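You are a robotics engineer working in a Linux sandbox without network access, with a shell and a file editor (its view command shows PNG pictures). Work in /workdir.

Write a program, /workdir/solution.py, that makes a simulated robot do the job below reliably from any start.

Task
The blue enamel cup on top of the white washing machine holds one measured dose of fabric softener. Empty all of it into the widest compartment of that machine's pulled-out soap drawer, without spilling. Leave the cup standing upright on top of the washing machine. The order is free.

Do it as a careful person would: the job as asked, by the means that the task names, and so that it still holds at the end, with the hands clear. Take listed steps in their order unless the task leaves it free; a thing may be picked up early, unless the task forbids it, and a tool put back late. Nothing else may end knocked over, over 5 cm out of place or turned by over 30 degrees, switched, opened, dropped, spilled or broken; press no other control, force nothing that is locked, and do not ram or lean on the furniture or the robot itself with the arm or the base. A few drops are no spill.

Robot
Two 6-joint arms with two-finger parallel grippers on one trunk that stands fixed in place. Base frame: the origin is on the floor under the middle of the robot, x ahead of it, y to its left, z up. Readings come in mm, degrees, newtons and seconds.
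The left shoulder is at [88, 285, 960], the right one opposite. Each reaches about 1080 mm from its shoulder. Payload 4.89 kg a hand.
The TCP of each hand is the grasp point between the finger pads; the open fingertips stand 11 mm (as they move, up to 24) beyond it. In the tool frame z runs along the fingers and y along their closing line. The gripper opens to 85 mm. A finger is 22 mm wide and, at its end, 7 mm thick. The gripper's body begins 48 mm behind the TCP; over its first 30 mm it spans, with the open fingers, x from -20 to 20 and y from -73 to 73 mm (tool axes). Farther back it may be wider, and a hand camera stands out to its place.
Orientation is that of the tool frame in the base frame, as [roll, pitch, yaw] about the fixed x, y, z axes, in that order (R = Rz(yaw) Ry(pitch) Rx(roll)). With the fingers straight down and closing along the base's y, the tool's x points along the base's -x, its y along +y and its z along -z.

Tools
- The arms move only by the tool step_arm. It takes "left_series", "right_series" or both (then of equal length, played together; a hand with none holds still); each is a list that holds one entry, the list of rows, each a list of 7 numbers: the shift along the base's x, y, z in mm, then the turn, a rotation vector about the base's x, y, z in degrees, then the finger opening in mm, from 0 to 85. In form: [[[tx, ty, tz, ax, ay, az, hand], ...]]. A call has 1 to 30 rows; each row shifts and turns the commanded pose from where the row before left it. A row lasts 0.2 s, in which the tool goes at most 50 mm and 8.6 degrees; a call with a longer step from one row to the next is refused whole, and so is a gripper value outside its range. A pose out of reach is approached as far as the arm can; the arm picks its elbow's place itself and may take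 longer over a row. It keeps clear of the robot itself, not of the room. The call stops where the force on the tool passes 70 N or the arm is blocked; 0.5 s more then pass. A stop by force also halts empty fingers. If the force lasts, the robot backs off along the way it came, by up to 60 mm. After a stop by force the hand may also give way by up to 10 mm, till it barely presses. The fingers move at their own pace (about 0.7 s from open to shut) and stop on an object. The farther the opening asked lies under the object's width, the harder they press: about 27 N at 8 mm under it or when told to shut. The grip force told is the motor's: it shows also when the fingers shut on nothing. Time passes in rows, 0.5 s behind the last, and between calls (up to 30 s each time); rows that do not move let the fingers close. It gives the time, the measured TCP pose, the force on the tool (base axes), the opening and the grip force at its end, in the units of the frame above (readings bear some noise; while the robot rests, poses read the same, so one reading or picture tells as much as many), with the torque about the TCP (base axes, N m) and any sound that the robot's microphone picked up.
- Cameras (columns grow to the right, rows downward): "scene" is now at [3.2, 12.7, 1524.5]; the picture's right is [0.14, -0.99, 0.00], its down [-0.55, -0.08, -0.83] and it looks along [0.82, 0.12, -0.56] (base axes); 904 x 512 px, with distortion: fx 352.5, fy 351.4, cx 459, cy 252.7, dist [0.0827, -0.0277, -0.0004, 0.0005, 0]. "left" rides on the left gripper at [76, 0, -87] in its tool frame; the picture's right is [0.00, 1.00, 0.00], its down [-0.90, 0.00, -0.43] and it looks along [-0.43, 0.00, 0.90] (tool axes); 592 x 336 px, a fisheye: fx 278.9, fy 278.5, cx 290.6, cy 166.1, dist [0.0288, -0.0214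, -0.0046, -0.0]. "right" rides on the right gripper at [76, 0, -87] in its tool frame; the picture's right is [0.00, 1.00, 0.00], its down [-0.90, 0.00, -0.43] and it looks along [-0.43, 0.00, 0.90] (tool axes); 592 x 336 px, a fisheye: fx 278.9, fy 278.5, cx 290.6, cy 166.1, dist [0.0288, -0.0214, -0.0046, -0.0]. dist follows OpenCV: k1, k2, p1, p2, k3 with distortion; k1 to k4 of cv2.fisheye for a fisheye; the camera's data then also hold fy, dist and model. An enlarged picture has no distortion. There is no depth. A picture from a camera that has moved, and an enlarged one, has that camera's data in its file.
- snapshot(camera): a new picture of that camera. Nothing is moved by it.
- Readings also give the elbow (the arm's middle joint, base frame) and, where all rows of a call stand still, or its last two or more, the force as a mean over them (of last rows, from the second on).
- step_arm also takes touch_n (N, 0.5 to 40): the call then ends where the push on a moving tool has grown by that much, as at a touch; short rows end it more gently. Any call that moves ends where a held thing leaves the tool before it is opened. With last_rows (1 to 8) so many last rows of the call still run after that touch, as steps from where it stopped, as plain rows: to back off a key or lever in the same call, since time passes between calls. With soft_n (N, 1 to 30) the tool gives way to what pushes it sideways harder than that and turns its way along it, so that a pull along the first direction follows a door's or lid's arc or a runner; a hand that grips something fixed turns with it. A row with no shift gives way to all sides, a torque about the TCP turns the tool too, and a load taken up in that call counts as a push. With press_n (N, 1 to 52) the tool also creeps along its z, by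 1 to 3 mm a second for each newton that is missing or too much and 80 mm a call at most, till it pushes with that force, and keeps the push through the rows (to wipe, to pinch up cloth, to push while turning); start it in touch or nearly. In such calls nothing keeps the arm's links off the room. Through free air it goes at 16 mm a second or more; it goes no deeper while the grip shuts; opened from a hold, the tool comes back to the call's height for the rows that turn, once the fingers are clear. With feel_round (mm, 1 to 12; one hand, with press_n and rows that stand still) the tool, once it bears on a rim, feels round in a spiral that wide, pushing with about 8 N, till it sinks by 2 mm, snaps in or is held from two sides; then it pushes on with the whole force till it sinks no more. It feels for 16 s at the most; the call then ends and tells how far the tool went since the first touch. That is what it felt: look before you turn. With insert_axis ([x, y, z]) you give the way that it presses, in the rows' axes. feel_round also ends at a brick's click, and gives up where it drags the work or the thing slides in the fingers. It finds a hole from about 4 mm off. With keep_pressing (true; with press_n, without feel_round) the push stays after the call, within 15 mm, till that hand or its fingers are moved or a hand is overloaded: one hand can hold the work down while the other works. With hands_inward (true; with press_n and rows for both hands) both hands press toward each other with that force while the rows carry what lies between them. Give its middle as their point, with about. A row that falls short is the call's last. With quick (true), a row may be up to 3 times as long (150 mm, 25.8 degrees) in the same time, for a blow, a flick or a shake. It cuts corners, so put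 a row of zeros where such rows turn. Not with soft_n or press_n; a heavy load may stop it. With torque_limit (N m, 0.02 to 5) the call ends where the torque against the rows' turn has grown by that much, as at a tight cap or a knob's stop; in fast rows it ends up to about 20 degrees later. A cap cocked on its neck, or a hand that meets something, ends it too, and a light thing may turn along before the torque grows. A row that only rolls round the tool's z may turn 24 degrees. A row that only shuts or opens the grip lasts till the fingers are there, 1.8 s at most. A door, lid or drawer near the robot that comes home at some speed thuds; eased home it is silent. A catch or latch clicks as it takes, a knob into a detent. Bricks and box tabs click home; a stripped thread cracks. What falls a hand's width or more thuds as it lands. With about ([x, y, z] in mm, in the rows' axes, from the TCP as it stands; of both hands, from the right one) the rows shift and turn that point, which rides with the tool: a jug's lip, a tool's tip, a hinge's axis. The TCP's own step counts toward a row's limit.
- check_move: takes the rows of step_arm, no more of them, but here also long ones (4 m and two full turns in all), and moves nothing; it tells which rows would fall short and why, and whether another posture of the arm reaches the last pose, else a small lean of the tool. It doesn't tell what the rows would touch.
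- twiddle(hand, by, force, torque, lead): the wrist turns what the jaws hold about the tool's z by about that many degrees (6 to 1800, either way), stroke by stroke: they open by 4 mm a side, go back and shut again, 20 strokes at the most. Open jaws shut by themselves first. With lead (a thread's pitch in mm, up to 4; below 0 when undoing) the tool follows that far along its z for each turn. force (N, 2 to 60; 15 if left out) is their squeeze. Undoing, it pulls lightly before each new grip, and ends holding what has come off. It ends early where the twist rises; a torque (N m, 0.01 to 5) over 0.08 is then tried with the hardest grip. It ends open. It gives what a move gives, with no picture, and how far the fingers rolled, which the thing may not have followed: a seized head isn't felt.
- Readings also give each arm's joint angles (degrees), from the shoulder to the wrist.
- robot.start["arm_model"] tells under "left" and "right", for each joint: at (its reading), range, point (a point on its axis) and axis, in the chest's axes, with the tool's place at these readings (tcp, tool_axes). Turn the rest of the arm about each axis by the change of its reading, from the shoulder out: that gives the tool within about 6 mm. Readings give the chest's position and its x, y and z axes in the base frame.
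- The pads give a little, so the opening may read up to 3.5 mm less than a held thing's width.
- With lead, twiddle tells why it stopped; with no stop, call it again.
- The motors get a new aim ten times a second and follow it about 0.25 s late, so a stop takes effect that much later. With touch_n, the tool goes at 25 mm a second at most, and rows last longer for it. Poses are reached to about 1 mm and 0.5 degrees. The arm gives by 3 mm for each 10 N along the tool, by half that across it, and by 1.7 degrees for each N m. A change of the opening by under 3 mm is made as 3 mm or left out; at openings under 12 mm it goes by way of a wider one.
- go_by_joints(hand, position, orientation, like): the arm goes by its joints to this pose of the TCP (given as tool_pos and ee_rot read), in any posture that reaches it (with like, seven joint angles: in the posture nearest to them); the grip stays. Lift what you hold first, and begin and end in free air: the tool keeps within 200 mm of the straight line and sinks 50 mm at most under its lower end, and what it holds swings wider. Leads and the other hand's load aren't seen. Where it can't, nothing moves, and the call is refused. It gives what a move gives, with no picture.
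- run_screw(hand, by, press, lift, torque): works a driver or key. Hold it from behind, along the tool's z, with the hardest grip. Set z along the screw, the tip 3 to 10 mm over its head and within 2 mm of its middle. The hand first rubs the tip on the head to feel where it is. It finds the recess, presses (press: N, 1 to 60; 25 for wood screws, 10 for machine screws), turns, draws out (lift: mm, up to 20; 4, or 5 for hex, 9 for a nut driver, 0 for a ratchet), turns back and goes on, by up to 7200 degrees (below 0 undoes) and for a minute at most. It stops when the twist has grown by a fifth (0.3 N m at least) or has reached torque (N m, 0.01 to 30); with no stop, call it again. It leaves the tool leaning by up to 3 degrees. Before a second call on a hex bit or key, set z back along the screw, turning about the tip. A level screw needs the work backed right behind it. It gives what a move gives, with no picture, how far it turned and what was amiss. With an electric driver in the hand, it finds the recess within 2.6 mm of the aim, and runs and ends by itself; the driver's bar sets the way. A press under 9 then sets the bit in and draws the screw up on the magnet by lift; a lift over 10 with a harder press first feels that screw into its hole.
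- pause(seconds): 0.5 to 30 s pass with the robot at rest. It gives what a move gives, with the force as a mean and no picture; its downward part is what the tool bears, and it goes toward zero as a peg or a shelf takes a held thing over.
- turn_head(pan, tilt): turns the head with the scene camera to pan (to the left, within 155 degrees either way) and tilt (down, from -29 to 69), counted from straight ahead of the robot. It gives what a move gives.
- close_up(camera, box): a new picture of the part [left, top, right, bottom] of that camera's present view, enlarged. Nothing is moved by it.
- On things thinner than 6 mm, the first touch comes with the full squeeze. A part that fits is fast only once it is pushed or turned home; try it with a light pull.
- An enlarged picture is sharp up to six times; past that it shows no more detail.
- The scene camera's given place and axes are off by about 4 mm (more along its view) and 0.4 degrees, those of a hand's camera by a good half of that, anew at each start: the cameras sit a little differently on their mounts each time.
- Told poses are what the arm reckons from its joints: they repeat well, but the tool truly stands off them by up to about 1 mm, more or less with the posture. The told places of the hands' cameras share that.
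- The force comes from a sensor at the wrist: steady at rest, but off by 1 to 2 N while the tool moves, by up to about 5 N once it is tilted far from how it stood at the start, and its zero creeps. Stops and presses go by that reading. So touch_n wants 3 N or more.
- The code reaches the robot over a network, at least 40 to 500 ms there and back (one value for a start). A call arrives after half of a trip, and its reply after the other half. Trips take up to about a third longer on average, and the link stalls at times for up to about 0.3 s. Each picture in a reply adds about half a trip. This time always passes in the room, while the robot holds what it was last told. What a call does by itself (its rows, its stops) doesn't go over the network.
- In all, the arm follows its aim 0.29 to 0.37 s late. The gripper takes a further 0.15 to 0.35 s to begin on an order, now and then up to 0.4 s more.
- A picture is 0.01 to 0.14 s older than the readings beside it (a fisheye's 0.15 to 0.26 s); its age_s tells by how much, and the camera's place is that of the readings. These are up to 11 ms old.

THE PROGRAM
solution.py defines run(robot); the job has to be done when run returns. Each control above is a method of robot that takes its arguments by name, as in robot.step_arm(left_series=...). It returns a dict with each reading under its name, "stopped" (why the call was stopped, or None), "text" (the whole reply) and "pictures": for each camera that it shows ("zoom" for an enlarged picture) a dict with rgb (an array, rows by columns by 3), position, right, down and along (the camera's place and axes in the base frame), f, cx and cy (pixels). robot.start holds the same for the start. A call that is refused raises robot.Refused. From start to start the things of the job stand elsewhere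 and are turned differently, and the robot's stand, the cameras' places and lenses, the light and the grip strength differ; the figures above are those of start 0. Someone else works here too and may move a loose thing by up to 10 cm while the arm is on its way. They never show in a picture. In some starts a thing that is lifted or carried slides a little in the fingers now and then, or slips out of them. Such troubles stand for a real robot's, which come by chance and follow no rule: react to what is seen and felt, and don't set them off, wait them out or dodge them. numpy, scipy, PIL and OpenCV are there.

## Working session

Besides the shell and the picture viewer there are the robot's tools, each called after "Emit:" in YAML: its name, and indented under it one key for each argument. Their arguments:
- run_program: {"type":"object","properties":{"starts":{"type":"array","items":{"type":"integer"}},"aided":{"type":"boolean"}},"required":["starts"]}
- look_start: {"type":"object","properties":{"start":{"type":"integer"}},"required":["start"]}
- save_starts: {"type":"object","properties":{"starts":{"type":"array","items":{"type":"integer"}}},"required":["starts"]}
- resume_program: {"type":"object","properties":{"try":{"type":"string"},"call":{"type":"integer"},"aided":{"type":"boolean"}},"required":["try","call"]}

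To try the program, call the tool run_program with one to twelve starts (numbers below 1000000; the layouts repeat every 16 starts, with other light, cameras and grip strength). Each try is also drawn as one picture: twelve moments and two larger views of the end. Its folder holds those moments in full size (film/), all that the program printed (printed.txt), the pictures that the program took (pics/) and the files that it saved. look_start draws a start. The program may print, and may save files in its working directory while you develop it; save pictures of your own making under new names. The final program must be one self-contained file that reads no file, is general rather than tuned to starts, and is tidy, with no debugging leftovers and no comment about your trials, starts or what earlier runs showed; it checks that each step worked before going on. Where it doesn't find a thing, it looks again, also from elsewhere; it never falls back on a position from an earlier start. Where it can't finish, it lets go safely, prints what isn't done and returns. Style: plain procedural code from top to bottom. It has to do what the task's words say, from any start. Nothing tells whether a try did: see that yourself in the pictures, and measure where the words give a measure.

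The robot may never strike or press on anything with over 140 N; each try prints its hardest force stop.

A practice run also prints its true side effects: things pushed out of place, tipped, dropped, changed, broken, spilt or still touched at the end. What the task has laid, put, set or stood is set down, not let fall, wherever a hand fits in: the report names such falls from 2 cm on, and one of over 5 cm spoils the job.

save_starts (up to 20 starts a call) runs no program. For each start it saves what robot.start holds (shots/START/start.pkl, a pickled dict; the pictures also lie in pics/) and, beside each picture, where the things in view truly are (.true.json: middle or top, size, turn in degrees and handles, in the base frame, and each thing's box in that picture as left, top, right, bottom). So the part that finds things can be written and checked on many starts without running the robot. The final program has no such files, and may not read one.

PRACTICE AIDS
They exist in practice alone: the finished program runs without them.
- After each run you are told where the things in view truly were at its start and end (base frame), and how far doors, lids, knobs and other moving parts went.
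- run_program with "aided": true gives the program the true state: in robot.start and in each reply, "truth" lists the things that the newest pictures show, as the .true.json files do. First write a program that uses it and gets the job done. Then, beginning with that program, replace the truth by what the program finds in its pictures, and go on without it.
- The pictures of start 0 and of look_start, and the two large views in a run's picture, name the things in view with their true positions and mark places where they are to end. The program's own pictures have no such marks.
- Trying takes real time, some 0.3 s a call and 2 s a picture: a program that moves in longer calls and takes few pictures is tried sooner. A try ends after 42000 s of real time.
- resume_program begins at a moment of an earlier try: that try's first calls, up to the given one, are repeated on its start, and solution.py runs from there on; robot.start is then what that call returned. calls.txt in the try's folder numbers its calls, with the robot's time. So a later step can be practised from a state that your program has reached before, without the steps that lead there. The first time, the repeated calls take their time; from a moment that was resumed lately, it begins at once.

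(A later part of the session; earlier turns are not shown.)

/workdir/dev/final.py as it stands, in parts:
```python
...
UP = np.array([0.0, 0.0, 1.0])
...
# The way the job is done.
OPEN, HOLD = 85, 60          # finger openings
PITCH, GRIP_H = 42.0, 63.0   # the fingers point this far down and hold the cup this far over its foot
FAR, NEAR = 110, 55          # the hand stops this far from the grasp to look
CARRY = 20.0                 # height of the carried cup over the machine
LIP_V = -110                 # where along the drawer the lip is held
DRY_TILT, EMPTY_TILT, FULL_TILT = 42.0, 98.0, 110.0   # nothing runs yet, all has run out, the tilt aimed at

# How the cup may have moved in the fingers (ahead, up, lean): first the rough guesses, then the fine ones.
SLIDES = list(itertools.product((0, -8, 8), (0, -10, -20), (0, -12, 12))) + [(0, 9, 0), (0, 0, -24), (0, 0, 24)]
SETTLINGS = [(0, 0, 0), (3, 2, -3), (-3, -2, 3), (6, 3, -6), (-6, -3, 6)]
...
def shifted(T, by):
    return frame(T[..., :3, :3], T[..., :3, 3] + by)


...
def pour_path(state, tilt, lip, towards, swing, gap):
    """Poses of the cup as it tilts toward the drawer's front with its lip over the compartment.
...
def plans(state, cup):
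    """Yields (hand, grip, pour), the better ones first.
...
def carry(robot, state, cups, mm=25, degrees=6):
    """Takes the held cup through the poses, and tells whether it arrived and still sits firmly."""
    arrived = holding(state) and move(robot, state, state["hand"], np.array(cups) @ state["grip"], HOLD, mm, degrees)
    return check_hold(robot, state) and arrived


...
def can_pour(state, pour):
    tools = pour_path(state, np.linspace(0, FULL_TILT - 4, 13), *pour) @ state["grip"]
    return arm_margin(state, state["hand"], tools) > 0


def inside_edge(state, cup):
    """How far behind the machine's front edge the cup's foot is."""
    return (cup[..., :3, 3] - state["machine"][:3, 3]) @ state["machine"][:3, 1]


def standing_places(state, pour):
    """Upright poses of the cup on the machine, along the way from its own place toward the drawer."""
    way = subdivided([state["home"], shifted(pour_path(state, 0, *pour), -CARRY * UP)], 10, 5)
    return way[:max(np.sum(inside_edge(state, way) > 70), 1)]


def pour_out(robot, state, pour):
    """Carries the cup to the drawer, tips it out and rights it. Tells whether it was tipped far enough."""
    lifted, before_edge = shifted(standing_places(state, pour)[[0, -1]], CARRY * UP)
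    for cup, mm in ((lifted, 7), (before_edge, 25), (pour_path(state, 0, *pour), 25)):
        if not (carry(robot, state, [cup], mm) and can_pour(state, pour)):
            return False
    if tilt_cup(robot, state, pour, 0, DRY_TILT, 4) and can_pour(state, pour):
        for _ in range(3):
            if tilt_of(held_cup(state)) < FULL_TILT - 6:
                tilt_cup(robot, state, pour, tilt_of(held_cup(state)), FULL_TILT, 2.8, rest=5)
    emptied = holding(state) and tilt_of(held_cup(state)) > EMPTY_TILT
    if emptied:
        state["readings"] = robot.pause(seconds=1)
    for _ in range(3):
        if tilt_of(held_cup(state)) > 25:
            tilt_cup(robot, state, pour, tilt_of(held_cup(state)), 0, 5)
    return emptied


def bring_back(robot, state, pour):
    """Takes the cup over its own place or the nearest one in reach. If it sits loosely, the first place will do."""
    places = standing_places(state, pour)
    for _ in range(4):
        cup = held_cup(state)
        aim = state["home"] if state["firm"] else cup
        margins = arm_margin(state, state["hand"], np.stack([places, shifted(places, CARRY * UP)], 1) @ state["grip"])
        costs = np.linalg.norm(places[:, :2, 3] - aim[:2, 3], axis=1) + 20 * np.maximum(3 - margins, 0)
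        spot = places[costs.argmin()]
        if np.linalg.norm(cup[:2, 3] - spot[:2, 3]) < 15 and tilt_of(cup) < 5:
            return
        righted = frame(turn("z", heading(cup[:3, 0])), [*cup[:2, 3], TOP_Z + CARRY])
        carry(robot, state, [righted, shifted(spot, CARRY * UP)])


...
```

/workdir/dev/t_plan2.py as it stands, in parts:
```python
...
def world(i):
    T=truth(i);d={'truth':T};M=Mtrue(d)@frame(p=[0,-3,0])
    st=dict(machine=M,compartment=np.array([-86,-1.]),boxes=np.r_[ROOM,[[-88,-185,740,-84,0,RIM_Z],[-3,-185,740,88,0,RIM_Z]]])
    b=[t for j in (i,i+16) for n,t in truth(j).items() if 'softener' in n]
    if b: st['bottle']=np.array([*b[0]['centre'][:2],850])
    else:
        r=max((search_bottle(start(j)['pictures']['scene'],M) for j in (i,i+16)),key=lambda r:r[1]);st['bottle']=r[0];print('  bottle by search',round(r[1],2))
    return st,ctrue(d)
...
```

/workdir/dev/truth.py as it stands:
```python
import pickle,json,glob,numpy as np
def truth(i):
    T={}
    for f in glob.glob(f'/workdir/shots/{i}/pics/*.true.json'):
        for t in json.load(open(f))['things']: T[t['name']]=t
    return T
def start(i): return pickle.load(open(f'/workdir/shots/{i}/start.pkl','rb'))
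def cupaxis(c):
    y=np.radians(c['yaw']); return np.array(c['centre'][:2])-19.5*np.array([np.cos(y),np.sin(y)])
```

View /workdir/pics/ends017.png

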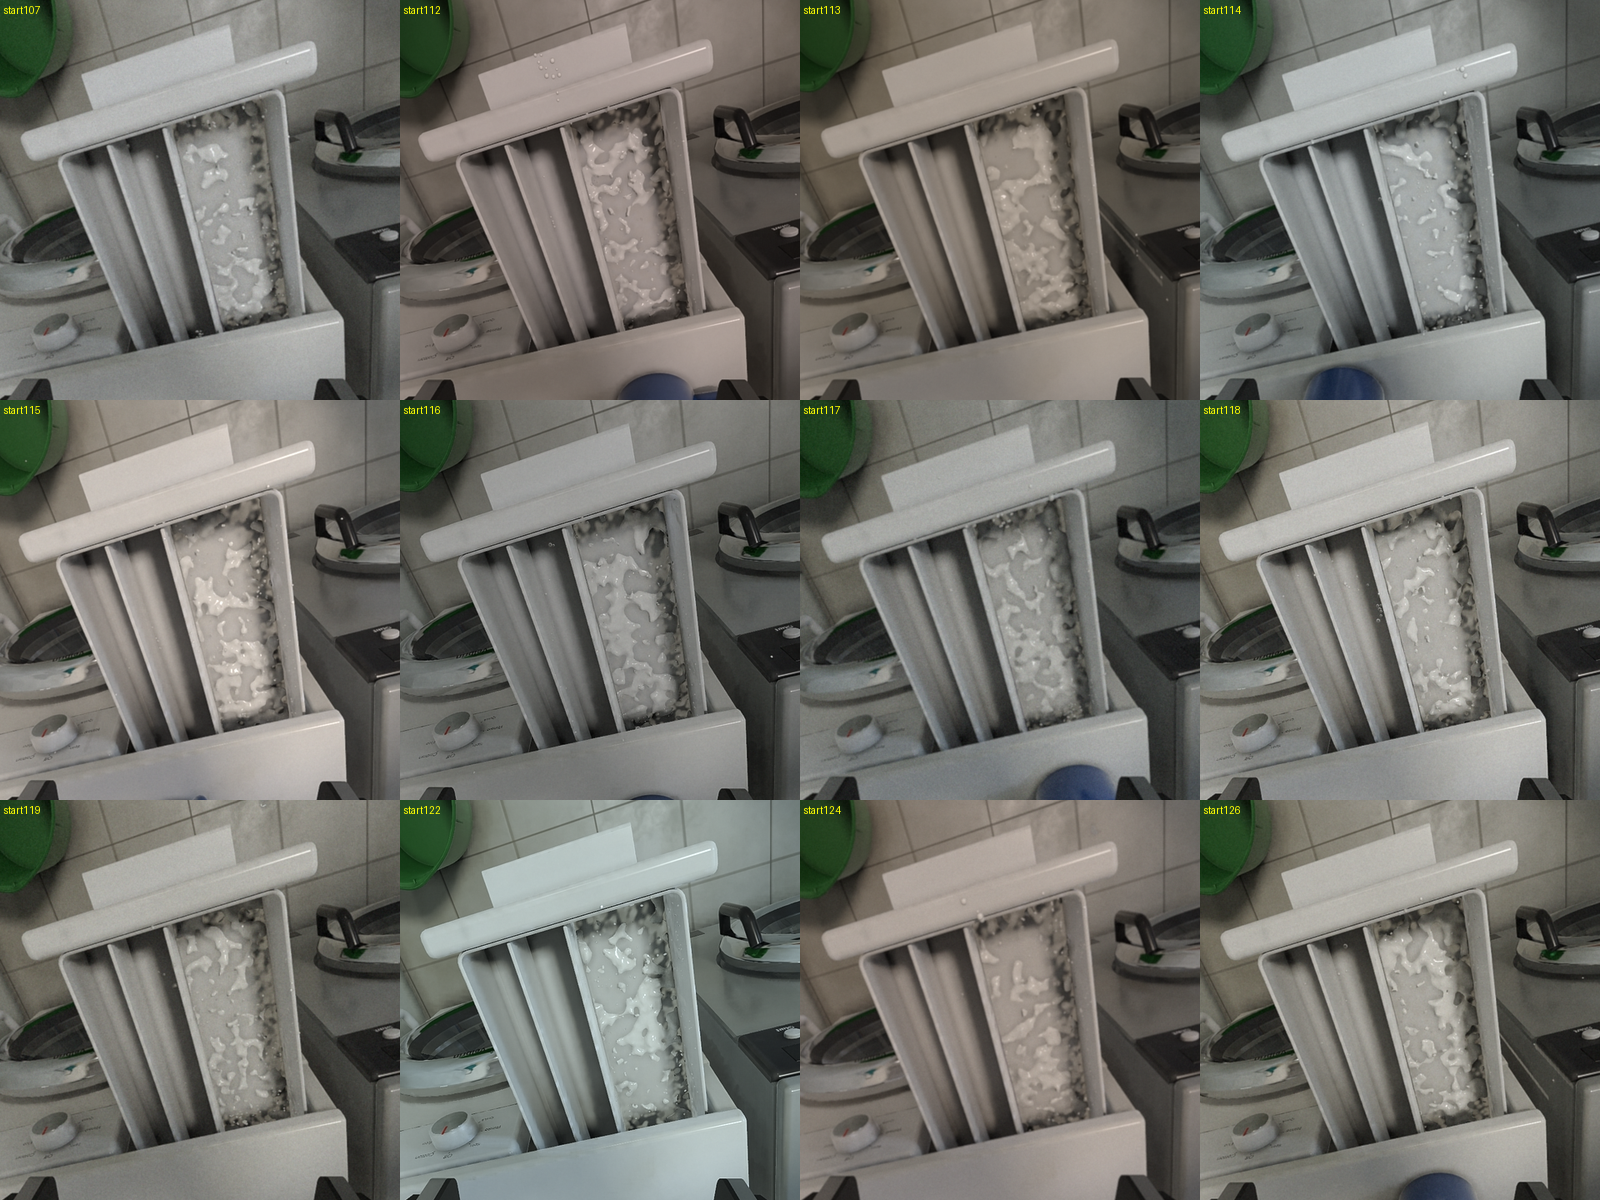

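View /workdir/pics/m112.png

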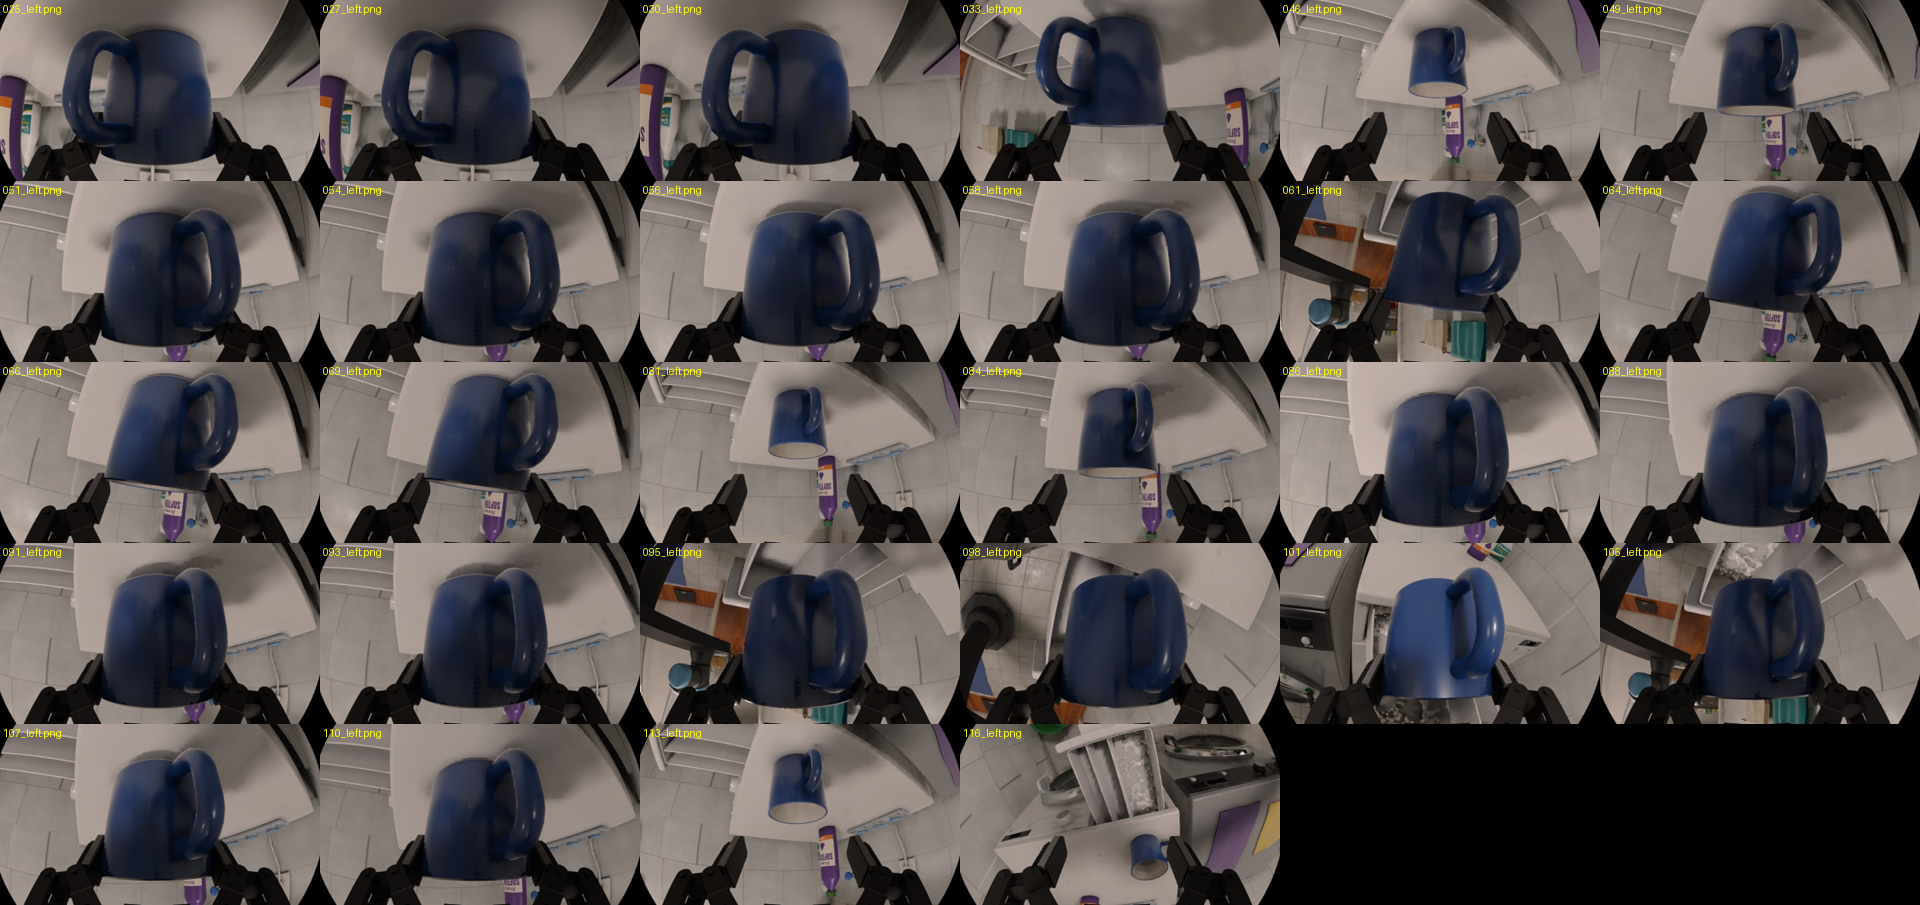

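```bash
cd /workdir/dev; cp final.py final_v4.py; python - <<'E'
s=open('final.py').read()
def rep(a,b):
    global s
    assert s.count(a)==1,a
    s=s.replace(a,b)
rep('''def standing_places(state, pour):
    """Upright poses of the cup on the machine, along the way from its own place toward the drawer."""
''','''def standing_places(state, pour, inside):
    """Upright poses of the cup on the machine, from its own place toward the drawer until so far behind the edge."""
''')
rep("inside_edge(state, way) > 70), 1)]","inside_edge(state, way) > inside), 1)]")
rep('''    """Carries the cup to the drawer, tips it out and rights it. Tells whether it was tipped far enough."""
    lifted, before_edge = shifted(standing_places(state, pour)[[0, -1]], CARRY * UP)
    for cup, mm in ((lifted, 7), (before_edge, 25), (pour_path(state, 0, *pour), 25)):
        if not (carry(robot, state, [cup], mm) and can_pour(state, pour)):
            return False
''','''    """Carries the cup to the drawer, tips it out and rights it. Tells whether it was tipped far enough.

    The hold is checked after the lift, where the cup can last be set down, at the edge, and before each tipping.
    """
    places = [state["home"]] + [standing_places(state, pour, inside)[-1] for inside in (WELL_INSIDE, AT_EDGE)]
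    stops = [*shifted(np.array(places), CARRY * UP), pour_path(state, 0, *pour)]
    for cup, mm in zip(stops, (7, 25, 25, 25)):
        if not (carry(robot, state, [cup], mm) and can_pour(state, pour)):
            return False
''')
rep("    places = standing_places(state, pour)\n","    places = standing_places(state, pour, WELL_INSIDE)\n")
rep('''LIP_V = -110  ''','''WELL_INSIDE, AT_EDGE = 70, 28   # how far behind the machine's front edge the cup's middle is then
LIP_V = -110  ''')
i=s.index('OPEN, HOLD = 85');j=s.index('# How the cup may have moved')
s=s[:i]+'''OPEN, HOLD = 85, 60             # finger openings
PITCH, GRIP_H = 42.0, 63.0      # the fingers point this far down and hold the cup this far over its foot
FAR, NEAR = 110, 55             # the hand stops this far from the grasp to look
CARRY = 20.0                    # height of the carried cup over the machine
WELL_INSIDE, AT_EDGE = 70, 28   # distances of the cup's middle behind the machine's front edge
LIP_V = -110                    # where along the drawer the lip is held
DRY_TILT, EMPTY_TILT, FULL_TILT = 42.0, 98.0, 110.0   # nothing runs yet, all has run out, the tilt aimed at

'''+s[j:]
open('final.py','w').write(s)
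E
awk 'length>120{print FILENAME": "FNR": "length}' final.py; grep -n "standing_places" final.py
cat > t_stop.py <<'E'
from t_plan2 import *
import final as f
for i in (0,2,3,5):
    st,C=world(i);st['grasps']=[];st['home']=C
    h,g,p=next(f.plans(st,C))
    places=[C]+[f.standing_places(st,p,k)[-1] for k in (f.WELL_INSIDE,f.AT_EDGE)]
    stops=np.array([*f.shifted(np.array(places),f.CARRY*UP),f.pour_path(st,0,*p)])
    print(i,f.inside_edge(st,stops).round(),stops[:,2,3])
E
python t_stop.py | grep -v search; cp final.py ../solution.py
```

```text
712:def standing_places(state, pour, inside):
723:    places = [state["home"]] + [standing_places(state, pour, inside)[-1] for inside in (WELL_INSIDE, AT_EDGE)]
743:    places = standing_places(state, pour, WELL_INSIDE)
0 [356.  79.  29. -70.] [870. 870. 870. 870.]
2 [ 43.  43.  30. -72.] [870. 870. 870. 870.]
3 [  94.   71.   31. -110.] [870. 870. 870. 870.]
5 [108.  75.  29. -72.] [870. 870. 870. 870.]
```

Emit:
run_program:
  starts: [200,201,202,203,204,205,206,207,208,209,210,211]

```text
start 200: the program ran to its end; ended at 90 s after 50 calls; force stops 0; side effects: none; picture: runs/018_start200/film.png
truly, at the start (base frame, mm): enamel cup middle [834.0, 174.0, 890.0], turned -146.0 degrees; washing machine soap drawer middle [666.0, 37.0, 770.0], slid to 200.0 (shut 0.0, open 200.0); washing machine top top [1078.0, 187.0, 850.0], turned -45.0 degrees; tumble dryer program dial middle [411.0, 418.0, 776.0], turned to 0.0 degrees (shut 0.0, open 315.0); wool scarf middle [730.0, 518.0, 853.0], its own corners [[507.0, 418.0, 853.0], [617.0, 304.0, 853.0], [947.0, 620.0, 853.0], [837.0, 735.0, 853.0]], 100% lying open; tumble dryer power button middle [526.0, 314.0, 760.0], slid to -0.0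 (shut 0.0, open 2.0); face cloth middle [476.0, 658.0, 853.0], its own corners [[293.0, 644.0, 853.0], [482.0, 480.0, 853.0], [649.0, 669.0, 853.0], [461.0, 833.0, 853.0]], 100% lying open; tumble dryer start button middle [600.0, 239.0, 760.0], slid to -0.0 (shut 0.0, open 2.0)
truly, at the end (base frame, mm): enamel cup middle [833.0, 176.0, 890.0], turned -151.0 degrees; washing machine soap drawer middle [666.0, 37.0, 770.0], slid to 200.0 (shut 0.0, open 200.0); washing machine top top [1078.0, 187.0, 850.0], turned -45.0 degrees; face cloth middle [476.0, 658.0, 853.0], its own corners [[293.0, 644.0, 853.0], [482.0, 480.0, 853.0], [649.0, 669.0, 853.0], [461.0, 833.0, 853.0]], 100% lying open; hand towel middle [635.0, -667.0, 1094.0], its own corners [[728.0, -560.0, 977.0], [530.0, -747.0, 981.0], [545.0, -768.0, 978.0], [743.0, -582.0, 982.0]], 15% lying open; tumble dryer program dial middle [411.0, 418.0, 776.0], turned to 0.0 degrees (shut 0.0, open 315.0)
truly, parts that move: washing machine soap drawer slides from 0 (shut) to 200 (open) mm: 200 at the start, 200 to 200 on the way, 200 at the end; tumble dryer program dial turns from 0 (shut) to 315 (open) degrees: 0 at the start, 0 to 0 on the way, 0 at the end; tumble dryer power button slides from 0 (shut) to 2 (open) mm: -0 at the start, -0 to -0 on the way, -0 at the end; tumble dryer start button slides from 0 (shut) to 2 (open) mm: -0 at the start, -0 to -0 on the way, -0 at the end; washing machine program dial turns from 0 (shut) to 315 (open) degrees: 0 at the start, 0 to 0 on the way, 0 at the end; washing machine power button slides from 0 (shut) to 2 (open) mm: -0 at the start, -0 to -0 on the way, -0 at the end
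Done: the softener is in the widest compartment and the cup stands on the machine.

start 201: the program ran to its end; ended at 92 s after 49 calls; force stops 0; side effects: none; picture: runs/018_start201/film.png
truly, at the start (base frame, mm): enamel cup middle [848.0, 112.0, 890.0], turned 171.0 degrees; washing machine soap drawer middle [701.0, 2.0, 770.0], slid to 200.0 (shut 0.0, open 200.0); washing machine top top [1114.0, 152.0, 850.0], turned -45.0 degrees; tumble dryer program dial middle [446.0, 382.0, 776.0], turned to 0.0 degrees (shut 0.0, open 315.0); tumble dryer power button middle [561.0, 278.0, 760.0], slid to -0.0 (shut 0.0, open 2.0); wool scarf middle [765.0, 483.0, 853.0], its own corners [[542.0, 382.0, 853.0], [652.0, 268.0, 853.0], [982.0, 585.0, 853.0], [872.0, 699.0, 853.0]], 100% lying open; face cloth middle [511.0, 622.0, 853.0], its own corners [[329.0, 608.0, 853.0], [517.0, 445.0, 853.0], [685.0, 634.0, 853.0], [496.0, 797.0, 853.0]], 100% lying open
truly, at the end (base frame, mm): enamel cup middle [847.0, 112.0, 890.0], turned 171.0 degrees; washing machine soap drawer middle [701.0, 2.0, 770.0], slid to 200.0 (shut 0.0, open 200.0); washing machine top top [1114.0, 152.0, 850.0], turned -45.0 degrees; face cloth middle [511.0, 622.0, 853.0], its own corners [[329.0, 608.0, 853.0], [517.0, 445.0, 853.0], [685.0, 634.0, 853.0], [496.0, 797.0, 853.0]], 100% lying open; tumble dryer program dial middle [446.0, 382.0, 776.0], turned to 0.0 degrees (shut 0.0, open 315.0); tumble dryer water tank middle [375.0, 570.0, 768.0], slid to 0.0 (shut 0.0, open 200.0); hand towel middle [670.0, -702.0, 1094.0], its own corners [[763.0, -595.0, 977.0], [565.0, -782.0, 981.0], [580.0, -803.0, 978.0], [778.0, -617.0, 982.0]], 15%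 lying open
truly, parts that move: washing machine soap drawer slides from 0 (shut) to 200 (open) mm: 200 at the start, 200 to 200 on the way, 200 at the end; tumble dryer program dial turns from 0 (shut) to 315 (open) degrees: 0 at the start, 0 to 0 on the way, 0 at the end; tumble dryer power button slides from 0 (shut) to 2 (open) mm: -0 at the start, -0 to -0 on the way, -0 at the end; tumble dryer water tank slides from 0 (shut) to 200 (open) mm: 0 at the start, 0 to 0 on the way, 0 at the end; washing machine program dial turns from 0 (shut) to 315 (open) degrees: 0 at the start, 0 to 0 on the way, 0 at the end; tumble dryer start button slides from 0 (shut) to 2 (open) mm: -0 at the start, -0 to -0 on the way, -0 at the end; washing machine power button slides from 0 (shut) to 2 (open) mm: -0 at the start, -0 to -0 on the way, -0 at the end; washing machine start button slides from 0 (shut) to 2 (open) mm: -0 at the start, -0 to -0 on the way, -0 at the end
Done: the softener is in the widest compartment and the cup stands on the machine.

start 202: the program ran to its end; ended at 130 s after 67 calls; force stops 0; side effects: none; picture: runs/018_start202/film.png
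truly, at the start (base frame, mm): enamel cup middle [988.0, -24.0, 890.0], turned 149.0 degrees; washing machine soap drawer middle [701.0, 2.0, 770.0], slid to 200.0 (shut 0.0, open 200.0); washing machine top top [1114.0, 152.0, 850.0], turned -45.0 degrees; wool scarf middle [765.0, 483.0, 853.0], its own corners [[542.0, 382.0, 853.0], [652.0, 268.0, 853.0], [982.0, 585.0, 853.0], [872.0, 699.0, 853.0]], 100% lying open; tumble dryer power button middle [561.0, 278.0, 760.0], slid to -0.0 (shut 0.0, open 2.0); tumble dryer program dial middle [446.0, 382.0, 776.0], turned to 0.0 degrees (shut 0.0, open 315.0); face cloth middle [511.0, 622.0, 853.0], its own corners [[329.0, 608.0, 853.0], [517.0, 445.0, 853.0], [685.0, 634.0, 853.0], [496.0, 797.0, 853.0]], 100% lying open; tumble dryer start button middle [635.0, 204.0, 760.0], slid to -0.0 (shut 0.0, open 2.0)
truly, at the end (base frame, mm): enamel cup middle [997.0, -25.0, 890.0], turned 145.0 degrees; washing machine soap drawer middle [701.0, 2.0, 770.0], slid to 200.0 (shut 0.0, open 200.0); washing machine top top [1114.0, 152.0, 850.0], turned -45.0 degrees; face cloth middle [511.0, 622.0, 853.0], its own corners [[329.0, 608.0, 853.0], [517.0, 445.0, 853.0], [685.0, 634.0, 853.0], [496.0, 797.0, 853.0]], 100% lying open; tumble dryer program dial middle [446.0, 382.0, 776.0], turned to 0.0 degrees (shut 0.0, open 315.0); tumble dryer water tank middle [375.0, 570.0, 768.0], slid to 0.0 (shut 0.0, open 200.0); hand towel middle [670.0, -702.0, 1094.0], its own corners [[763.0, -595.0, 977.0], [565.0, -782.0, 981.0], [580.0, -803.0, 978.0], [778.0, -617.0, 982.0]], 15% lying open
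truly, parts that move: washing machine soap drawer slides from 0 (shut) to 200 (open) mm: 200 at the start, 200 to 200 on the way, 200 at the end; tumble dryer power button slides from 0 (shut) to 2 (open) mm: -0 at the start, -0 to -0 on the way, -0 at the end; tumble dryer program dial turns from 0 (shut) to 315 (open) degrees: 0 at the start, 0 to 0 on the way, 0 at the end; tumble dryer start button slides from 0 (shut) to 2 (open) mm: -0 at the start, -0 to -0 on the way, -0 at the end; tumble dryer water tank slides from 0 (shut) to 200 (open) mm: 0 at the start, 0 to 0 on the way, 0 at the end; washing machine program dial turns from 0 (shut) to 315 (open) degrees: 0 at the start, 0 to 0 on the way, 0 at the end; washing machine power button slides from 0 (shut) to 2 (open) mm: -0 at the start, -0 to -0 on the way, -0 at the end; washing machine start button slides from 0 (shut) to 2 (open) mm: -0 at the start, -0 to -0 on the way, -0 at the end
Done: the softener is in the widest compartment and the cup stands on the machine.

start 203: the program ran to its end; ended at 84 s after 48 calls; force stops 0; side effects: none; picture: runs/018_start203/film.png
truly, at the start (base frame, mm): enamel cup middle [903.0, 296.0, 890.0], turned -37.0 degrees; washing machine soap drawer middle [701.0, 73.0, 770.0], slid to 200.0 (shut 0.0, open 200.0); washing machine top top [1114.0, 223.0, 850.0], turned -45.0 degrees; face cloth middle [511.0, 693.0, 853.0], its own corners [[329.0, 679.0, 853.0], [517.0, 516.0, 853.0], [685.0, 705.0, 853.0], [496.0, 868.0, 853.0]], 100% lying open; wool wash bottle middle [715.0, 777.0, 1470.0], turned -41.0 degrees; wool scarf middle [765.0, 554.0, 853.0], its own corners [[542.0, 453.0, 853.0], [652.0, 339.0, 853.0], [982.0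, 656.0, 853.0], [872.0, 770.0, 853.0]], 100% lying open; stain soak bottle middle [878.0, 615.0, 1460.0], turned -46.0 degrees; tumble dryer program dial middle [446.0, 453.0, 776.0], turned to 0.0 degrees (shut 0.0, open 315.0)
truly, at the end (base frame, mm): enamel cup middle [901.0, 297.0, 890.0], turned -33.0 degrees; washing machine soap drawer middle [701.0, 73.0, 770.0], slid to 200.0 (shut 0.0, open 200.0); washing machine top top [1114.0, 223.0, 850.0], turned -45.0 degrees; hand towel middle [670.0, -632.0, 1094.0], its own corners [[763.0, -525.0, 977.0], [565.0, -711.0, 981.0], [580.0, -732.0, 978.0], [778.0, -547.0, 982.0]], 15% lying open; face cloth middle [511.0, 693.0, 853.0], its own corners [[329.0, 679.0, 853.0], [517.0, 516.0, 853.0], [685.0, 705.0, 853.0], [496.0, 868.0, 853.0]], 100% lying open; tumble dryer program dial middle [446.0, 453.0, 776.0], turned to 0.0 degrees (shut 0.0, open 315.0)
truly, parts that move: washing machine soap drawer slides from 0 (shut) to 200 (open) mm: 200 at the start, 200 to 200 on the way, 200 at the end; tumble dryer program dial turns from 0 (shut) to 315 (open) degrees: 0 at the start, 0 to 0 on the way, 0 at the end; washing machine program dial turns from 0 (shut) to 315 (open) degrees: 0 at the start, 0 to 0 on the way, 0 at the end; tumble dryer start button slides from 0 (shut) to 2 (open) mm: -0 at the start, -0 to -0 on the way, -0 at the end; tumble dryer power button slides from 0 (shut) to 2 (open) mm: -0 at the start, -0 to -0 on the way, -0 at the end; washing machine power button slides from 0 (shut) to 2 (open) mm: -0 at the start, -0 to -0 on the way, -0 at the end; washer isolator switch turns from -8 (shut) to 8 (open) degrees: 8 at the start, 8 to 8 on the way, 8 at the end
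Done: the softener is in the widest compartment and the cup stands on the machine.

start 204: the program ran to its end; ended at 94 s after 48 calls; force stops 0; side effects: none; picture: runs/018_start204/film.png
truly, at the start (base frame, mm): enamel cup middle [1025.0, 91.0, 890.0], turned 97.0 degrees; washing machine soap drawer middle [701.0, 2.0, 770.0], slid to 200.0 (shut 0.0, open 200.0); washing machine top top [1114.0, 152.0, 850.0], turned -45.0 degrees; tumble dryer program dial middle [446.0, 382.0, 776.0], turned to 0.0 degrees (shut 0.0, open 315.0)
truly, at the end (base frame, mm): enamel cup middle [1024.0, 90.0, 890.0], turned 97.0 degrees; washing machine soap drawer middle [701.0, 2.0, 770.0], slid to 200.0 (shut 0.0, open 200.0); washing machine top top [1114.0, 152.0, 850.0], turned -45.0 degrees; face cloth middle [511.0, 622.0, 853.0], its own corners [[329.0, 608.0, 853.0], [517.0, 445.0, 853.0], [685.0, 634.0, 853.0], [496.0, 797.0, 853.0]], 100% lying open; tumble dryer program dial middle [446.0, 382.0, 776.0], turned to 0.0 degrees (shut 0.0, open 315.0); tumble dryer water tank middle [375.0, 570.0, 768.0], slid to 0.0 (shut 0.0, open 200.0); hand towel middle [670.0, -702.0, 1094.0], its own corners [[763.0, -595.0, 977.0], [565.0, -782.0, 981.0], [580.0, -803.0, 978.0], [778.0, -617.0, 982.0]], 15% lying open
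truly, parts that move: washing machine soap drawer slides from 0 (shut) to 200 (open) mm: 200 at the start, 200 to 200 on the way, 200 at the end; tumble dryer program dial turns from 0 (shut) to 315 (open) degrees: 0 at the start, 0 to 0 on the way, 0 at the end; tumble dryer water tank slides from 0 (shut) to 200 (open) mm: 0 at the start, 0 to 0 on the way, 0 at the end; washing machine program dial turns from 0 (shut) to 315 (open) degrees: 0 at the start, 0 to 0 on the way, 0 at the end; tumble dryer start button slides from 0 (shut) to 2 (open) mm: -0 at the start, -0 to -0 on the way, -0 at the end; tumble dryer power button slides from 0 (shut) to 2 (open) mm: -0 at the start, -0 to -0 on the way, -0 at the end; washing machine power button slides from 0 (shut) to 2 (open) mm: -0 at the start, -0 to -0 on the way, -0 at the end; washing machine tap turns from 0 (shut) to 90 (open) degrees: 0 at the start, 0 to 0 on the way, 0 at the end
Done: the softener is in the widest compartment and the cup stands on the machine.

start 205: the program ran to its end; ended at 87 s after 48 calls; force stops 0; side effects: none; picture: runs/018_start205/film.png
truly, at the start (base frame, mm): enamel cup middle [992.0, -8.0, 890.0], turned 26.0 degrees; washing machine soap drawer middle [701.0, 2.0, 770.0], slid to 200.0 (shut 0.0, open 200.0); washing machine top top [1114.0, 152.0, 850.0], turned -45.0 degrees; wool scarf middle [765.0, 483.0, 853.0], its own corners [[542.0, 382.0, 853.0], [652.0, 268.0, 853.0], [982.0, 585.0, 853.0], [872.0, 699.0, 853.0]], 100% lying open; tumble dryer program dial middle [446.0, 382.0, 776.0], turned to 0.0 degrees (shut 0.0, open 315.0); tumble dryer power button middle [561.0, 278.0, 760.0], slid to -0.0 (shut 0.0, open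 2.0); face cloth middle [511.0, 622.0, 853.0], its own corners [[329.0, 608.0, 853.0], [517.0, 445.0, 853.0], [685.0, 634.0, 853.0], [496.0, 797.0, 853.0]], 100% lying open
truly, at the end (base frame, mm): enamel cup middle [991.0, -7.0, 890.0], turned 27.0 degrees; washing machine soap drawer middle [701.0, 2.0, 770.0], slid to 200.0 (shut 0.0, open 200.0); washing machine top top [1114.0, 152.0, 850.0], turned -45.0 degrees; face cloth middle [511.0, 622.0, 853.0], its own corners [[329.0, 608.0, 853.0], [517.0, 445.0, 853.0], [685.0, 634.0, 853.0], [496.0, 797.0, 853.0]], 100% lying open; tumble dryer program dial middle [446.0, 382.0, 776.0], turned to 0.0 degrees (shut 0.0, open 315.0); tumble dryer water tank middle [375.0, 570.0, 768.0], slid to 0.0 (shut 0.0, open 200.0); hand towel middle [670.0, -702.0, 1094.0], its own corners [[763.0, -595.0, 977.0], [565.0, -782.0, 981.0], [580.0, -803.0, 978.0], [778.0, -617.0, 982.0]], 15% lying open
truly, parts that move: washing machine soap drawer slides from 0 (shut) to 200 (open) mm: 200 at the start, 200 to 200 on the way, 200 at the end; tumble dryer program dial turns from 0 (shut) to 315 (open) degrees: 0 at the start, 0 to 0 on the way, 0 at the end; tumble dryer power button slides from 0 (shut) to 2 (open) mm: -0 at the start, -0 to -0 on the way, -0 at the end; tumble dryer water tank slides from 0 (shut) to 200 (open) mm: 0 at the start, 0 to 0 on the way, 0 at the end; washing machine program dial turns from 0 (shut) to 315 (open) degrees: 0 at the start, 0 to 0 on the way, 0 at the end; tumble dryer start button slides from 0 (shut) to 2 (open) mm: -0 at the start, -0 to -0 on the way, -0 at the end; washing machine power button slides from 0 (shut) to 2 (open) mm: -0 at the start, -0 to -0 on the way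, -0 at the end; washing machine start button slides from 0 (shut) to 2 (open) mm: -0 at the start, -0 to -0 on the way, -0 at the end
Done: the softener is in the widest compartment and the cup stands on the machine.

start 206: the program ran to its end; ended at 89 s after 48 calls; force stops 0; side effects: none; picture: runs/018_start206/film.png
truly, at the start (base frame, mm): enamel cup middle [1050.0, 276.0, 890.0], turned -6.0 degrees; washing machine soap drawer middle [701.0, 2.0, 770.0], slid to 200.0 (shut 0.0, open 200.0); washing machine top top [1114.0, 152.0, 850.0], turned -45.0 degrees; face cloth middle [511.0, 622.0, 853.0], its own corners [[329.0, 608.0, 853.0], [517.0, 445.0, 853.0], [685.0, 634.0, 853.0], [496.0, 797.0, 853.0]], 100% lying open; tumble dryer program dial middle [446.0, 382.0, 776.0], turned to 0.0 degrees (shut 0.0, open 315.0); wool scarf middle [765.0, 483.0, 853.0], its own corners [[542.0, 382.0, 853.0], [652.0, 268.0, 853.0], [982.0, 585.0, 853.0], [872.0, 699.0, 853.0]], 100% lying open; tumble dryer power button middle [561.0, 278.0, 760.0], slid to -0.0 (shut 0.0, open 2.0); tumble dryer start button middle [635.0, 204.0, 760.0], slid to -0.0 (shut 0.0, open 2.0); tumble dryer water tank middle [375.0, 570.0, 768.0], slid to 0.0 (shut 0.0, open 200.0)
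truly, at the end (base frame, mm): enamel cup middle [1058.0, 248.0, 890.0], turned -51.0 degrees; washing machine soap drawer middle [701.0, 2.0, 770.0], slid to 200.0 (shut 0.0, open 200.0); washing machine top top [1114.0, 152.0, 850.0], turned -45.0 degrees; face cloth middle [511.0, 622.0, 853.0], its own corners [[329.0, 608.0, 853.0], [517.0, 445.0, 853.0], [685.0, 634.0, 853.0], [496.0, 797.0, 853.0]], 100% lying open; tumble dryer program dial middle [446.0, 382.0, 776.0], turned to 0.0 degrees (shut 0.0, open 315.0); tumble dryer water tank middle [375.0, 570.0, 768.0], slid to 0.0 (shut 0.0, open 200.0); hand towel middle [670.0, -702.0, 1094.0], its own corners [[763.0, -595.0, 977.0], [565.0, -782.0, 981.0], [580.0, -803.0, 978.0], [778.0, -617.0, 982.0]], 15% lying open
truly, parts that move: washing machine soap drawer slides from 0 (shut) to 200 (open) mm: 200 at the start, 200 to 200 on the way, 200 at the end; tumble dryer program dial turns from 0 (shut) to 315 (open) degrees: 0 at the start, 0 to 0 on the way, 0 at the end; tumble dryer power button slides from 0 (shut) to 2 (open) mm: -0 at the start, -0 to -0 on the way, -0 at the end; tumble dryer start button slides from 0 (shut) to 2 (open) mm: -0 at the start, -0 to -0 on the way, -0 at the end; tumble dryer water tank slides from 0 (shut) to 200 (open) mm: 0 at the start, 0 to 0 on the way, 0 at the end; washing machine program dial turns from 0 (shut) to 315 (open) degrees: 0 at the start, 0 to 0 on the way, 0 at the end; washer isolator switch turns from -8 (shut) to 8 (open) degrees: 8 at the start, 8 to 8 on the way, 8 at the end; washing machine tap turns from 0 (shut) to 90 (open) degrees: 0 at the start, 0 to 0 on the way, 0 at the end
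Done: the softener is in the widest compartment and the cup stands on the machine.

start 207: the program ran to its end; ended at 157 s after 86 calls; force stops 0; side effects: none; picture: runs/018_start207/film.png
truly, at the start (base frame, mm): enamel cup middle [922.0, 100.0, 890.0], turned 177.0 degrees; washing machine soap drawer middle [666.0, 37.0, 770.0], slid to 200.0 (shut 0.0, open 200.0); washing machine top top [1078.0, 187.0, 850.0], turned -45.0 degrees; wool scarf middle [730.0, 518.0, 853.0], its own corners [[507.0, 418.0, 853.0], [617.0, 304.0, 853.0], [947.0, 620.0, 853.0], [837.0, 735.0, 853.0]], 100% lying open; face cloth middle [476.0, 658.0, 853.0], its own corners [[293.0, 644.0, 853.0], [482.0, 480.0, 853.0], [649.0, 669.0, 853.0], [461.0, 833.0, 853.0]], 100% lying open; tumble dryer power button middle [526.0, 314.0, 760.0], slid to -0.0 (shut 0.0, open 2.0); stain soak bottle middle [843.0, 579.0, 1460.0], turned -46.0 degrees; tumble dryer start button middle [600.0, 239.0, 760.0], slid to -0.0 (shut 0.0, open 2.0); tumble dryer program dial middle [411.0, 418.0, 776.0], turned to 0.0 degrees (shut 0.0, open 315.0); white vinegar bottle middle [923.0, 499.0, 1480.0], turned -50.0 degrees
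truly, at the end (base frame, mm): enamel cup middle [930.0, 103.0, 890.0], turned 166.0 degrees; washing machine soap drawer middle [666.0, 37.0, 770.0], slid to 200.0 (shut 0.0, open 200.0); washing machine top top [1078.0, 187.0, 850.0], turned -45.0 degrees; face cloth middle [476.0, 658.0, 853.0], its own corners [[293.0, 644.0, 853.0], [482.0, 480.0, 853.0], [649.0, 669.0, 853.0], [461.0, 833.0, 853.0]], 100% lying open; hand towel middle [635.0, -667.0, 1094.0], its own corners [[728.0, -560.0, 977.0], [530.0, -747.0, 981.0], [545.0, -768.0, 978.0], [743.0, -582.0, 982.0]], 15% lying open; tumble dryer program dial middle [411.0, 418.0, 776.0], turned to 0.0 degrees (shut 0.0, open 315.0)
truly, parts that move: washing machine soap drawer slides from 0 (shut) to 200 (open) mm: 200 at the start, 200 to 200 on the way, 200 at the end; tumble dryer power button slides from 0 (shut) to 2 (open) mm: -0 at the start, -0 to -0 on the way, -0 at the end; tumble dryer start button slides from 0 (shut) to 2 (open) mm: -0 at the start, -0 to -0 on the way, -0 at the end; tumble dryer program dial turns from 0 (shut) to 315 (open) degrees: 0 at the start, 0 to 0 on the way, 0 at the end; washing machine program dial turns from 0 (shut) to 315 (open) degrees: 0 at the start, 0 to 0 on the way, 0 at the end; washing machine power button slides from 0 (shut) to 2 (open) mm: -0 at the start, -0 to -0 on the way, -0 at the end; washing machine start button slides from 0 (shut) to 2 (open) mm: -0 at the start, -0 to -0 on the way, -0 at the end
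Done: the softener is in the widest compartment and the cup stands on the machine.

start 208: the program ran to its end; ended at 108 s after 50 calls; force stops 0; side effects: none; picture: runs/018_start208/film.png
truly, at the start (base frame, mm): enamel cup middle [1050.0, 299.0, 890.0], turned -125.0 degrees; washing machine soap drawer middle [737.0, -33.0, 770.0], slid to 200.0 (shut 0.0, open 200.0); washing machine top top [1149.0, 117.0, 850.0], turned -45.0 degrees; tumble dryer program dial middle [481.0, 347.0, 776.0], turned to 0.0 degrees (shut 0.0, open 315.0); face cloth middle [546.0, 587.0, 853.0], its own corners [[364.0, 573.0, 853.0], [553.0, 409.0, 853.0], [720.0, 598.0, 853.0], [532.0, 762.0, 853.0]], 100% lying open
truly, at the end (base frame, mm): enamel cup middle [1051.0, 299.0, 890.0], turned -125.0 degrees; washing machine soap drawer middle [737.0, -33.0, 770.0], slid to 200.0 (shut 0.0, open 200.0); washing machine top top [1149.0, 117.0, 850.0], turned -45.0 degrees; face cloth middle [546.0, 587.0, 853.0], its own corners [[364.0, 573.0, 853.0], [553.0, 409.0, 853.0], [720.0, 598.0, 853.0], [532.0, 762.0, 853.0]], 100% lying open; tumble dryer water tank middle [410.0, 535.0, 768.0], slid to 0.0 (shut 0.0, open 200.0)
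truly, parts that move: washing machine soap drawer slides from 0 (shut) to 200 (open) mm: 200 at the start, 200 to 200 on the way, 200 at the end; tumble dryer program dial turns from 0 (shut) to 315 (open) degrees: 0 at the start, 0 to 0 on the way, 0 at the end; tumble dryer water tank slides from 0 (shut) to 200 (open) mm: 0 at the start, 0 to 0 on the way, 0 at the end; washing machine program dial turns from 0 (shut) to 315 (open) degrees: 0 at the start, 0 to 0 on the way, 0 at the end; tumble dryer start button slides from 0 (shut) to 2 (open) mm: -0 at the start, -0 to -0 on the way, -0 at the end; tumble dryer power button slides from 0 (shut) to 2 (open) mm: -0 at the start, -0 to -0 on the way, -0 at the end; washer isolator switch turns from -8 (shut) to 8 (open) degrees: 8 at the start, 8 to 8 on the way, 8 at the end; washing machine tap turns from 0 (shut) to 90 (open) degrees: 0 at the start, 0 to 0 on the way, 0 at the end
Done: the softener is in the widest compartment and the cup stands on the machine.

start 209: the program ran to its end; ended at 89 s after 48 calls; force stops 0; side effects: none; picture: runs/018_start209/film.png
truly, at the start (base frame, mm): enamel cup middle [968.0, 217.0, 890.0], turned -166.0 degrees; washing machine soap drawer middle [701.0, 2.0, 770.0], slid to 200.0 (shut 0.0, open 200.0); washing machine top top [1114.0, 152.0, 850.0], turned -45.0 degrees; tumble dryer program dial middle [446.0, 382.0, 776.0], turned to 0.0 degrees (shut 0.0, open 315.0); tumble dryer power button middle [561.0, 279.0, 760.0], slid to -0.0 (shut 0.0, open 2.0); wool scarf middle [765.0, 483.0, 853.0], its own corners [[542.0, 383.0, 853.0], [652.0, 268.0, 853.0], [982.0, 585.0, 853.0], [872.0, 700.0, 853.0]], 100% lying open
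truly, at the end (base frame, mm): enamel cup middle [970.0, 214.0, 890.0], turned -156.0 degrees; washing machine soap drawer middle [701.0, 2.0, 770.0], slid to 200.0 (shut 0.0, open 200.0); washing machine top top [1114.0, 152.0, 850.0], turned -45.0 degrees; face cloth middle [511.0, 623.0, 853.0], its own corners [[329.0, 609.0, 853.0], [517.0, 445.0, 853.0], [684.0, 634.0, 853.0], [496.0, 797.0, 853.0]], 100% lying open; tumble dryer program dial middle [446.0, 382.0, 776.0], turned to 0.0 degrees (shut 0.0, open 315.0); tumble dryer water tank middle [374.0, 570.0, 768.0], slid to 0.0 (shut 0.0, open 200.0); hand towel middle [670.0, -702.0, 1094.0], its own corners [[764.0, -595.0, 977.0], [565.0, -782.0, 981.0], [581.0, -803.0, 978.0], [779.0, -617.0, 982.0]], 15% lying open
truly, parts that move: washing machine soap drawer slides from 0 (shut) to 200 (open) mm: 200 at the start, 200 to 200 on the way, 200 at the end; tumble dryer program dial turns from 0 (shut) to 315 (open) degrees: 0 at the start, 0 to 0 on the way, 0 at the end; tumble dryer power button slides from 0 (shut) to 2 (open) mm: -0 at the start, -0 to -0 on the way, -0 at the end; tumble dryer water tank slides from 0 (shut) to 200 (open) mm: 0 at the start, 0 to 0 on the way, 0 at the end; washing machine program dial turns from 0 (shut) to 315 (open) degrees: 0 at the start, 0 to 0 on the way, 0 at the end; tumble dryer start button slides from 0 (shut) to 2 (open) mm: -0 at the start, -0 to -0 on the way, -0 at the end; washing machine power button slides from 0 (shut) to 2 (open) mm: -0 at the start, -0 to -0 on the way, -0 at the end; washer isolator switch turns from -8 (shut) to 8 (open) degrees: 8 at the start, 8 to 8 on the way, 8 at the end
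Done: the softener is in the widest compartment and the cup stands on the machine.

start 210: the program ran to its end; ended at 85 s after 48 calls; force stops 0; side effects: none; picture: runs/018_start210/film.png
truly, at the start (base frame, mm): enamel cup middle [837.0, 115.0, 890.0], turned 90.0 degrees; washing machine soap drawer middle [666.0, 37.0, 770.0], slid to 200.0 (shut 0.0, open 200.0); washing machine top top [1078.0, 187.0, 850.0], turned -45.0 degrees; tumble dryer program dial middle [411.0, 418.0, 776.0], turned to 0.0 degrees (shut 0.0, open 315.0); tumble dryer power button middle [526.0, 314.0, 760.0], slid to -0.0 (shut 0.0, open 2.0)
truly, at the end (base frame, mm): enamel cup middle [836.0, 114.0, 890.0], turned 89.0 degrees; washing machine soap drawer middle [666.0, 37.0, 770.0], slid to 200.0 (shut 0.0, open 200.0); washing machine top top [1078.0, 187.0, 850.0], turned -45.0 degrees; hand towel middle [635.0, -667.0, 1094.0], its own corners [[728.0, -560.0, 977.0], [530.0, -747.0, 981.0], [545.0, -768.0, 978.0], [743.0, -582.0, 982.0]], 15% lying open; face cloth middle [476.0, 658.0, 853.0], its own corners [[293.0, 644.0, 853.0], [482.0, 480.0, 853.0], [649.0, 669.0, 853.0], [461.0, 833.0, 853.0]], 100% lying open; tumble dryer program dial middle [411.0, 418.0, 776.0], turned to 0.0 degrees (shut 0.0, open 315.0)
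truly, parts that move: washing machine soap drawer slides from 0 (shut) to 200 (open) mm: 200 at the start, 200 to 200 on the way, 200 at the end; tumble dryer program dial turns from 0 (shut) to 315 (open) degrees: 0 at the start, 0 to 0 on the way, 0 at the end; tumble dryer power button slides from 0 (shut) to 2 (open) mm: -0 at the start, -0 to -0 on the way, -0 at the end; washing machine program dial turns from 0 (shut) to 315 (open) degrees: 0 at the start, 0 to 0 on the way, 0 at the end; tumble dryer start button slides from 0 (shut) to 2 (open) mm: -0 at the start, -0 to -0 on the way, -0 at the end; washing machine power button slides from 0 (shut) to 2 (open) mm: -0 at the start, -0 to -0 on the way, -0 at the end
Done: the softener is in the widest compartment and the cup stands on the machine.

start 211: the program ran to its end; ended at 124 s after 69 calls; force stops 0; side effects: none; picture: runs/018_start211/film.png
truly, at the start (base frame, mm): enamel cup middle [841.0, 141.0, 890.0], turned -167.0 degrees; washing machine soap drawer middle [666.0, 37.0, 770.0], slid to 200.0 (shut 0.0, open 200.0); washing machine top top [1078.0, 187.0, 850.0], turned -45.0 degrees; wool scarf middle [730.0, 518.0, 853.0], its own corners [[507.0, 418.0, 853.0], [617.0, 304.0, 853.0], [947.0, 620.0, 853.0], [837.0, 735.0, 853.0]], 100% lying open; face cloth middle [476.0, 658.0, 853.0], its own corners [[293.0, 644.0, 853.0], [482.0, 480.0, 853.0], [649.0, 669.0, 853.0], [461.0, 833.0, 853.0]], 100% lying open; tumble dryer power button middle [526.0, 314.0, 760.0], slid to -0.0 (shut 0.0, open 2.0); tumble dryer start button middle [600.0, 239.0, 760.0], slid to -0.0 (shut 0.0, open 2.0); tumble dryer program dial middle [411.0, 418.0, 776.0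], turned to 0.0 degrees (shut 0.0, open 315.0); dryer isolator switch middle [839.0, 839.0, 1092.0], turned to 8.0 degrees (shut -8.0, open 8.0)
truly, at the end (base frame, mm): enamel cup middle [846.0, 146.0, 890.0], turned -168.0 degrees; washing machine soap drawer middle [666.0, 37.0, 770.0], slid to 200.0 (shut 0.0, open 200.0); washing machine top top [1078.0, 187.0, 850.0], turned -45.0 degrees; hand towel middle [635.0, -667.0, 1094.0], its own corners [[728.0, -560.0, 977.0], [530.0, -747.0, 981.0], [545.0, -768.0, 978.0], [743.0, -582.0, 982.0]], 15% lying open; face cloth middle [476.0, 658.0, 853.0], its own corners [[293.0, 644.0, 853.0], [482.0, 480.0, 853.0], [649.0, 669.0, 853.0], [461.0, 833.0, 853.0]], 100% lying open; tumble dryer program dial middle [411.0, 418.0, 776.0], turned to 0.0 degrees (shut 0.0, open 315.0)
truly, parts that move: washing machine soap drawer slides from 0 (shut) to 200 (open) mm: 200 at the start, 200 to 200 on the way, 200 at the end; tumble dryer power button slides from 0 (shut) to 2 (open) mm: -0 at the start, -0 to -0 on the way, -0 at the end; tumble dryer start button slides from 0 (shut) to 2 (open) mm: -0 at the start, -0 to -0 on the way, -0 at the end; tumble dryer program dial turns from 0 (shut) to 315 (open) degrees: 0 at the start, 0 to 0 on the way, 0 at the end; dryer isolator switch turns from -8 (shut) to 8 (open) degrees: 8 at the start, 8 to 8 on the way, 8 at the end; washing machine program dial turns from 0 (shut) to 315 (open) degrees: 0 at the start, 0 to 0 on the way, 0 at the end; washing machine power button slides from 0 (shut) to 2 (open) mm: -0 at the start, -0 to -0 on the way, -0 at the end; washing machine start button slides from 0 (shut) to 2 (open) mm: -0 at the start, -0 to -0 on the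 way, -0 at the end
Done: the softener is in the widest compartment and the cup stands on the machine.
```

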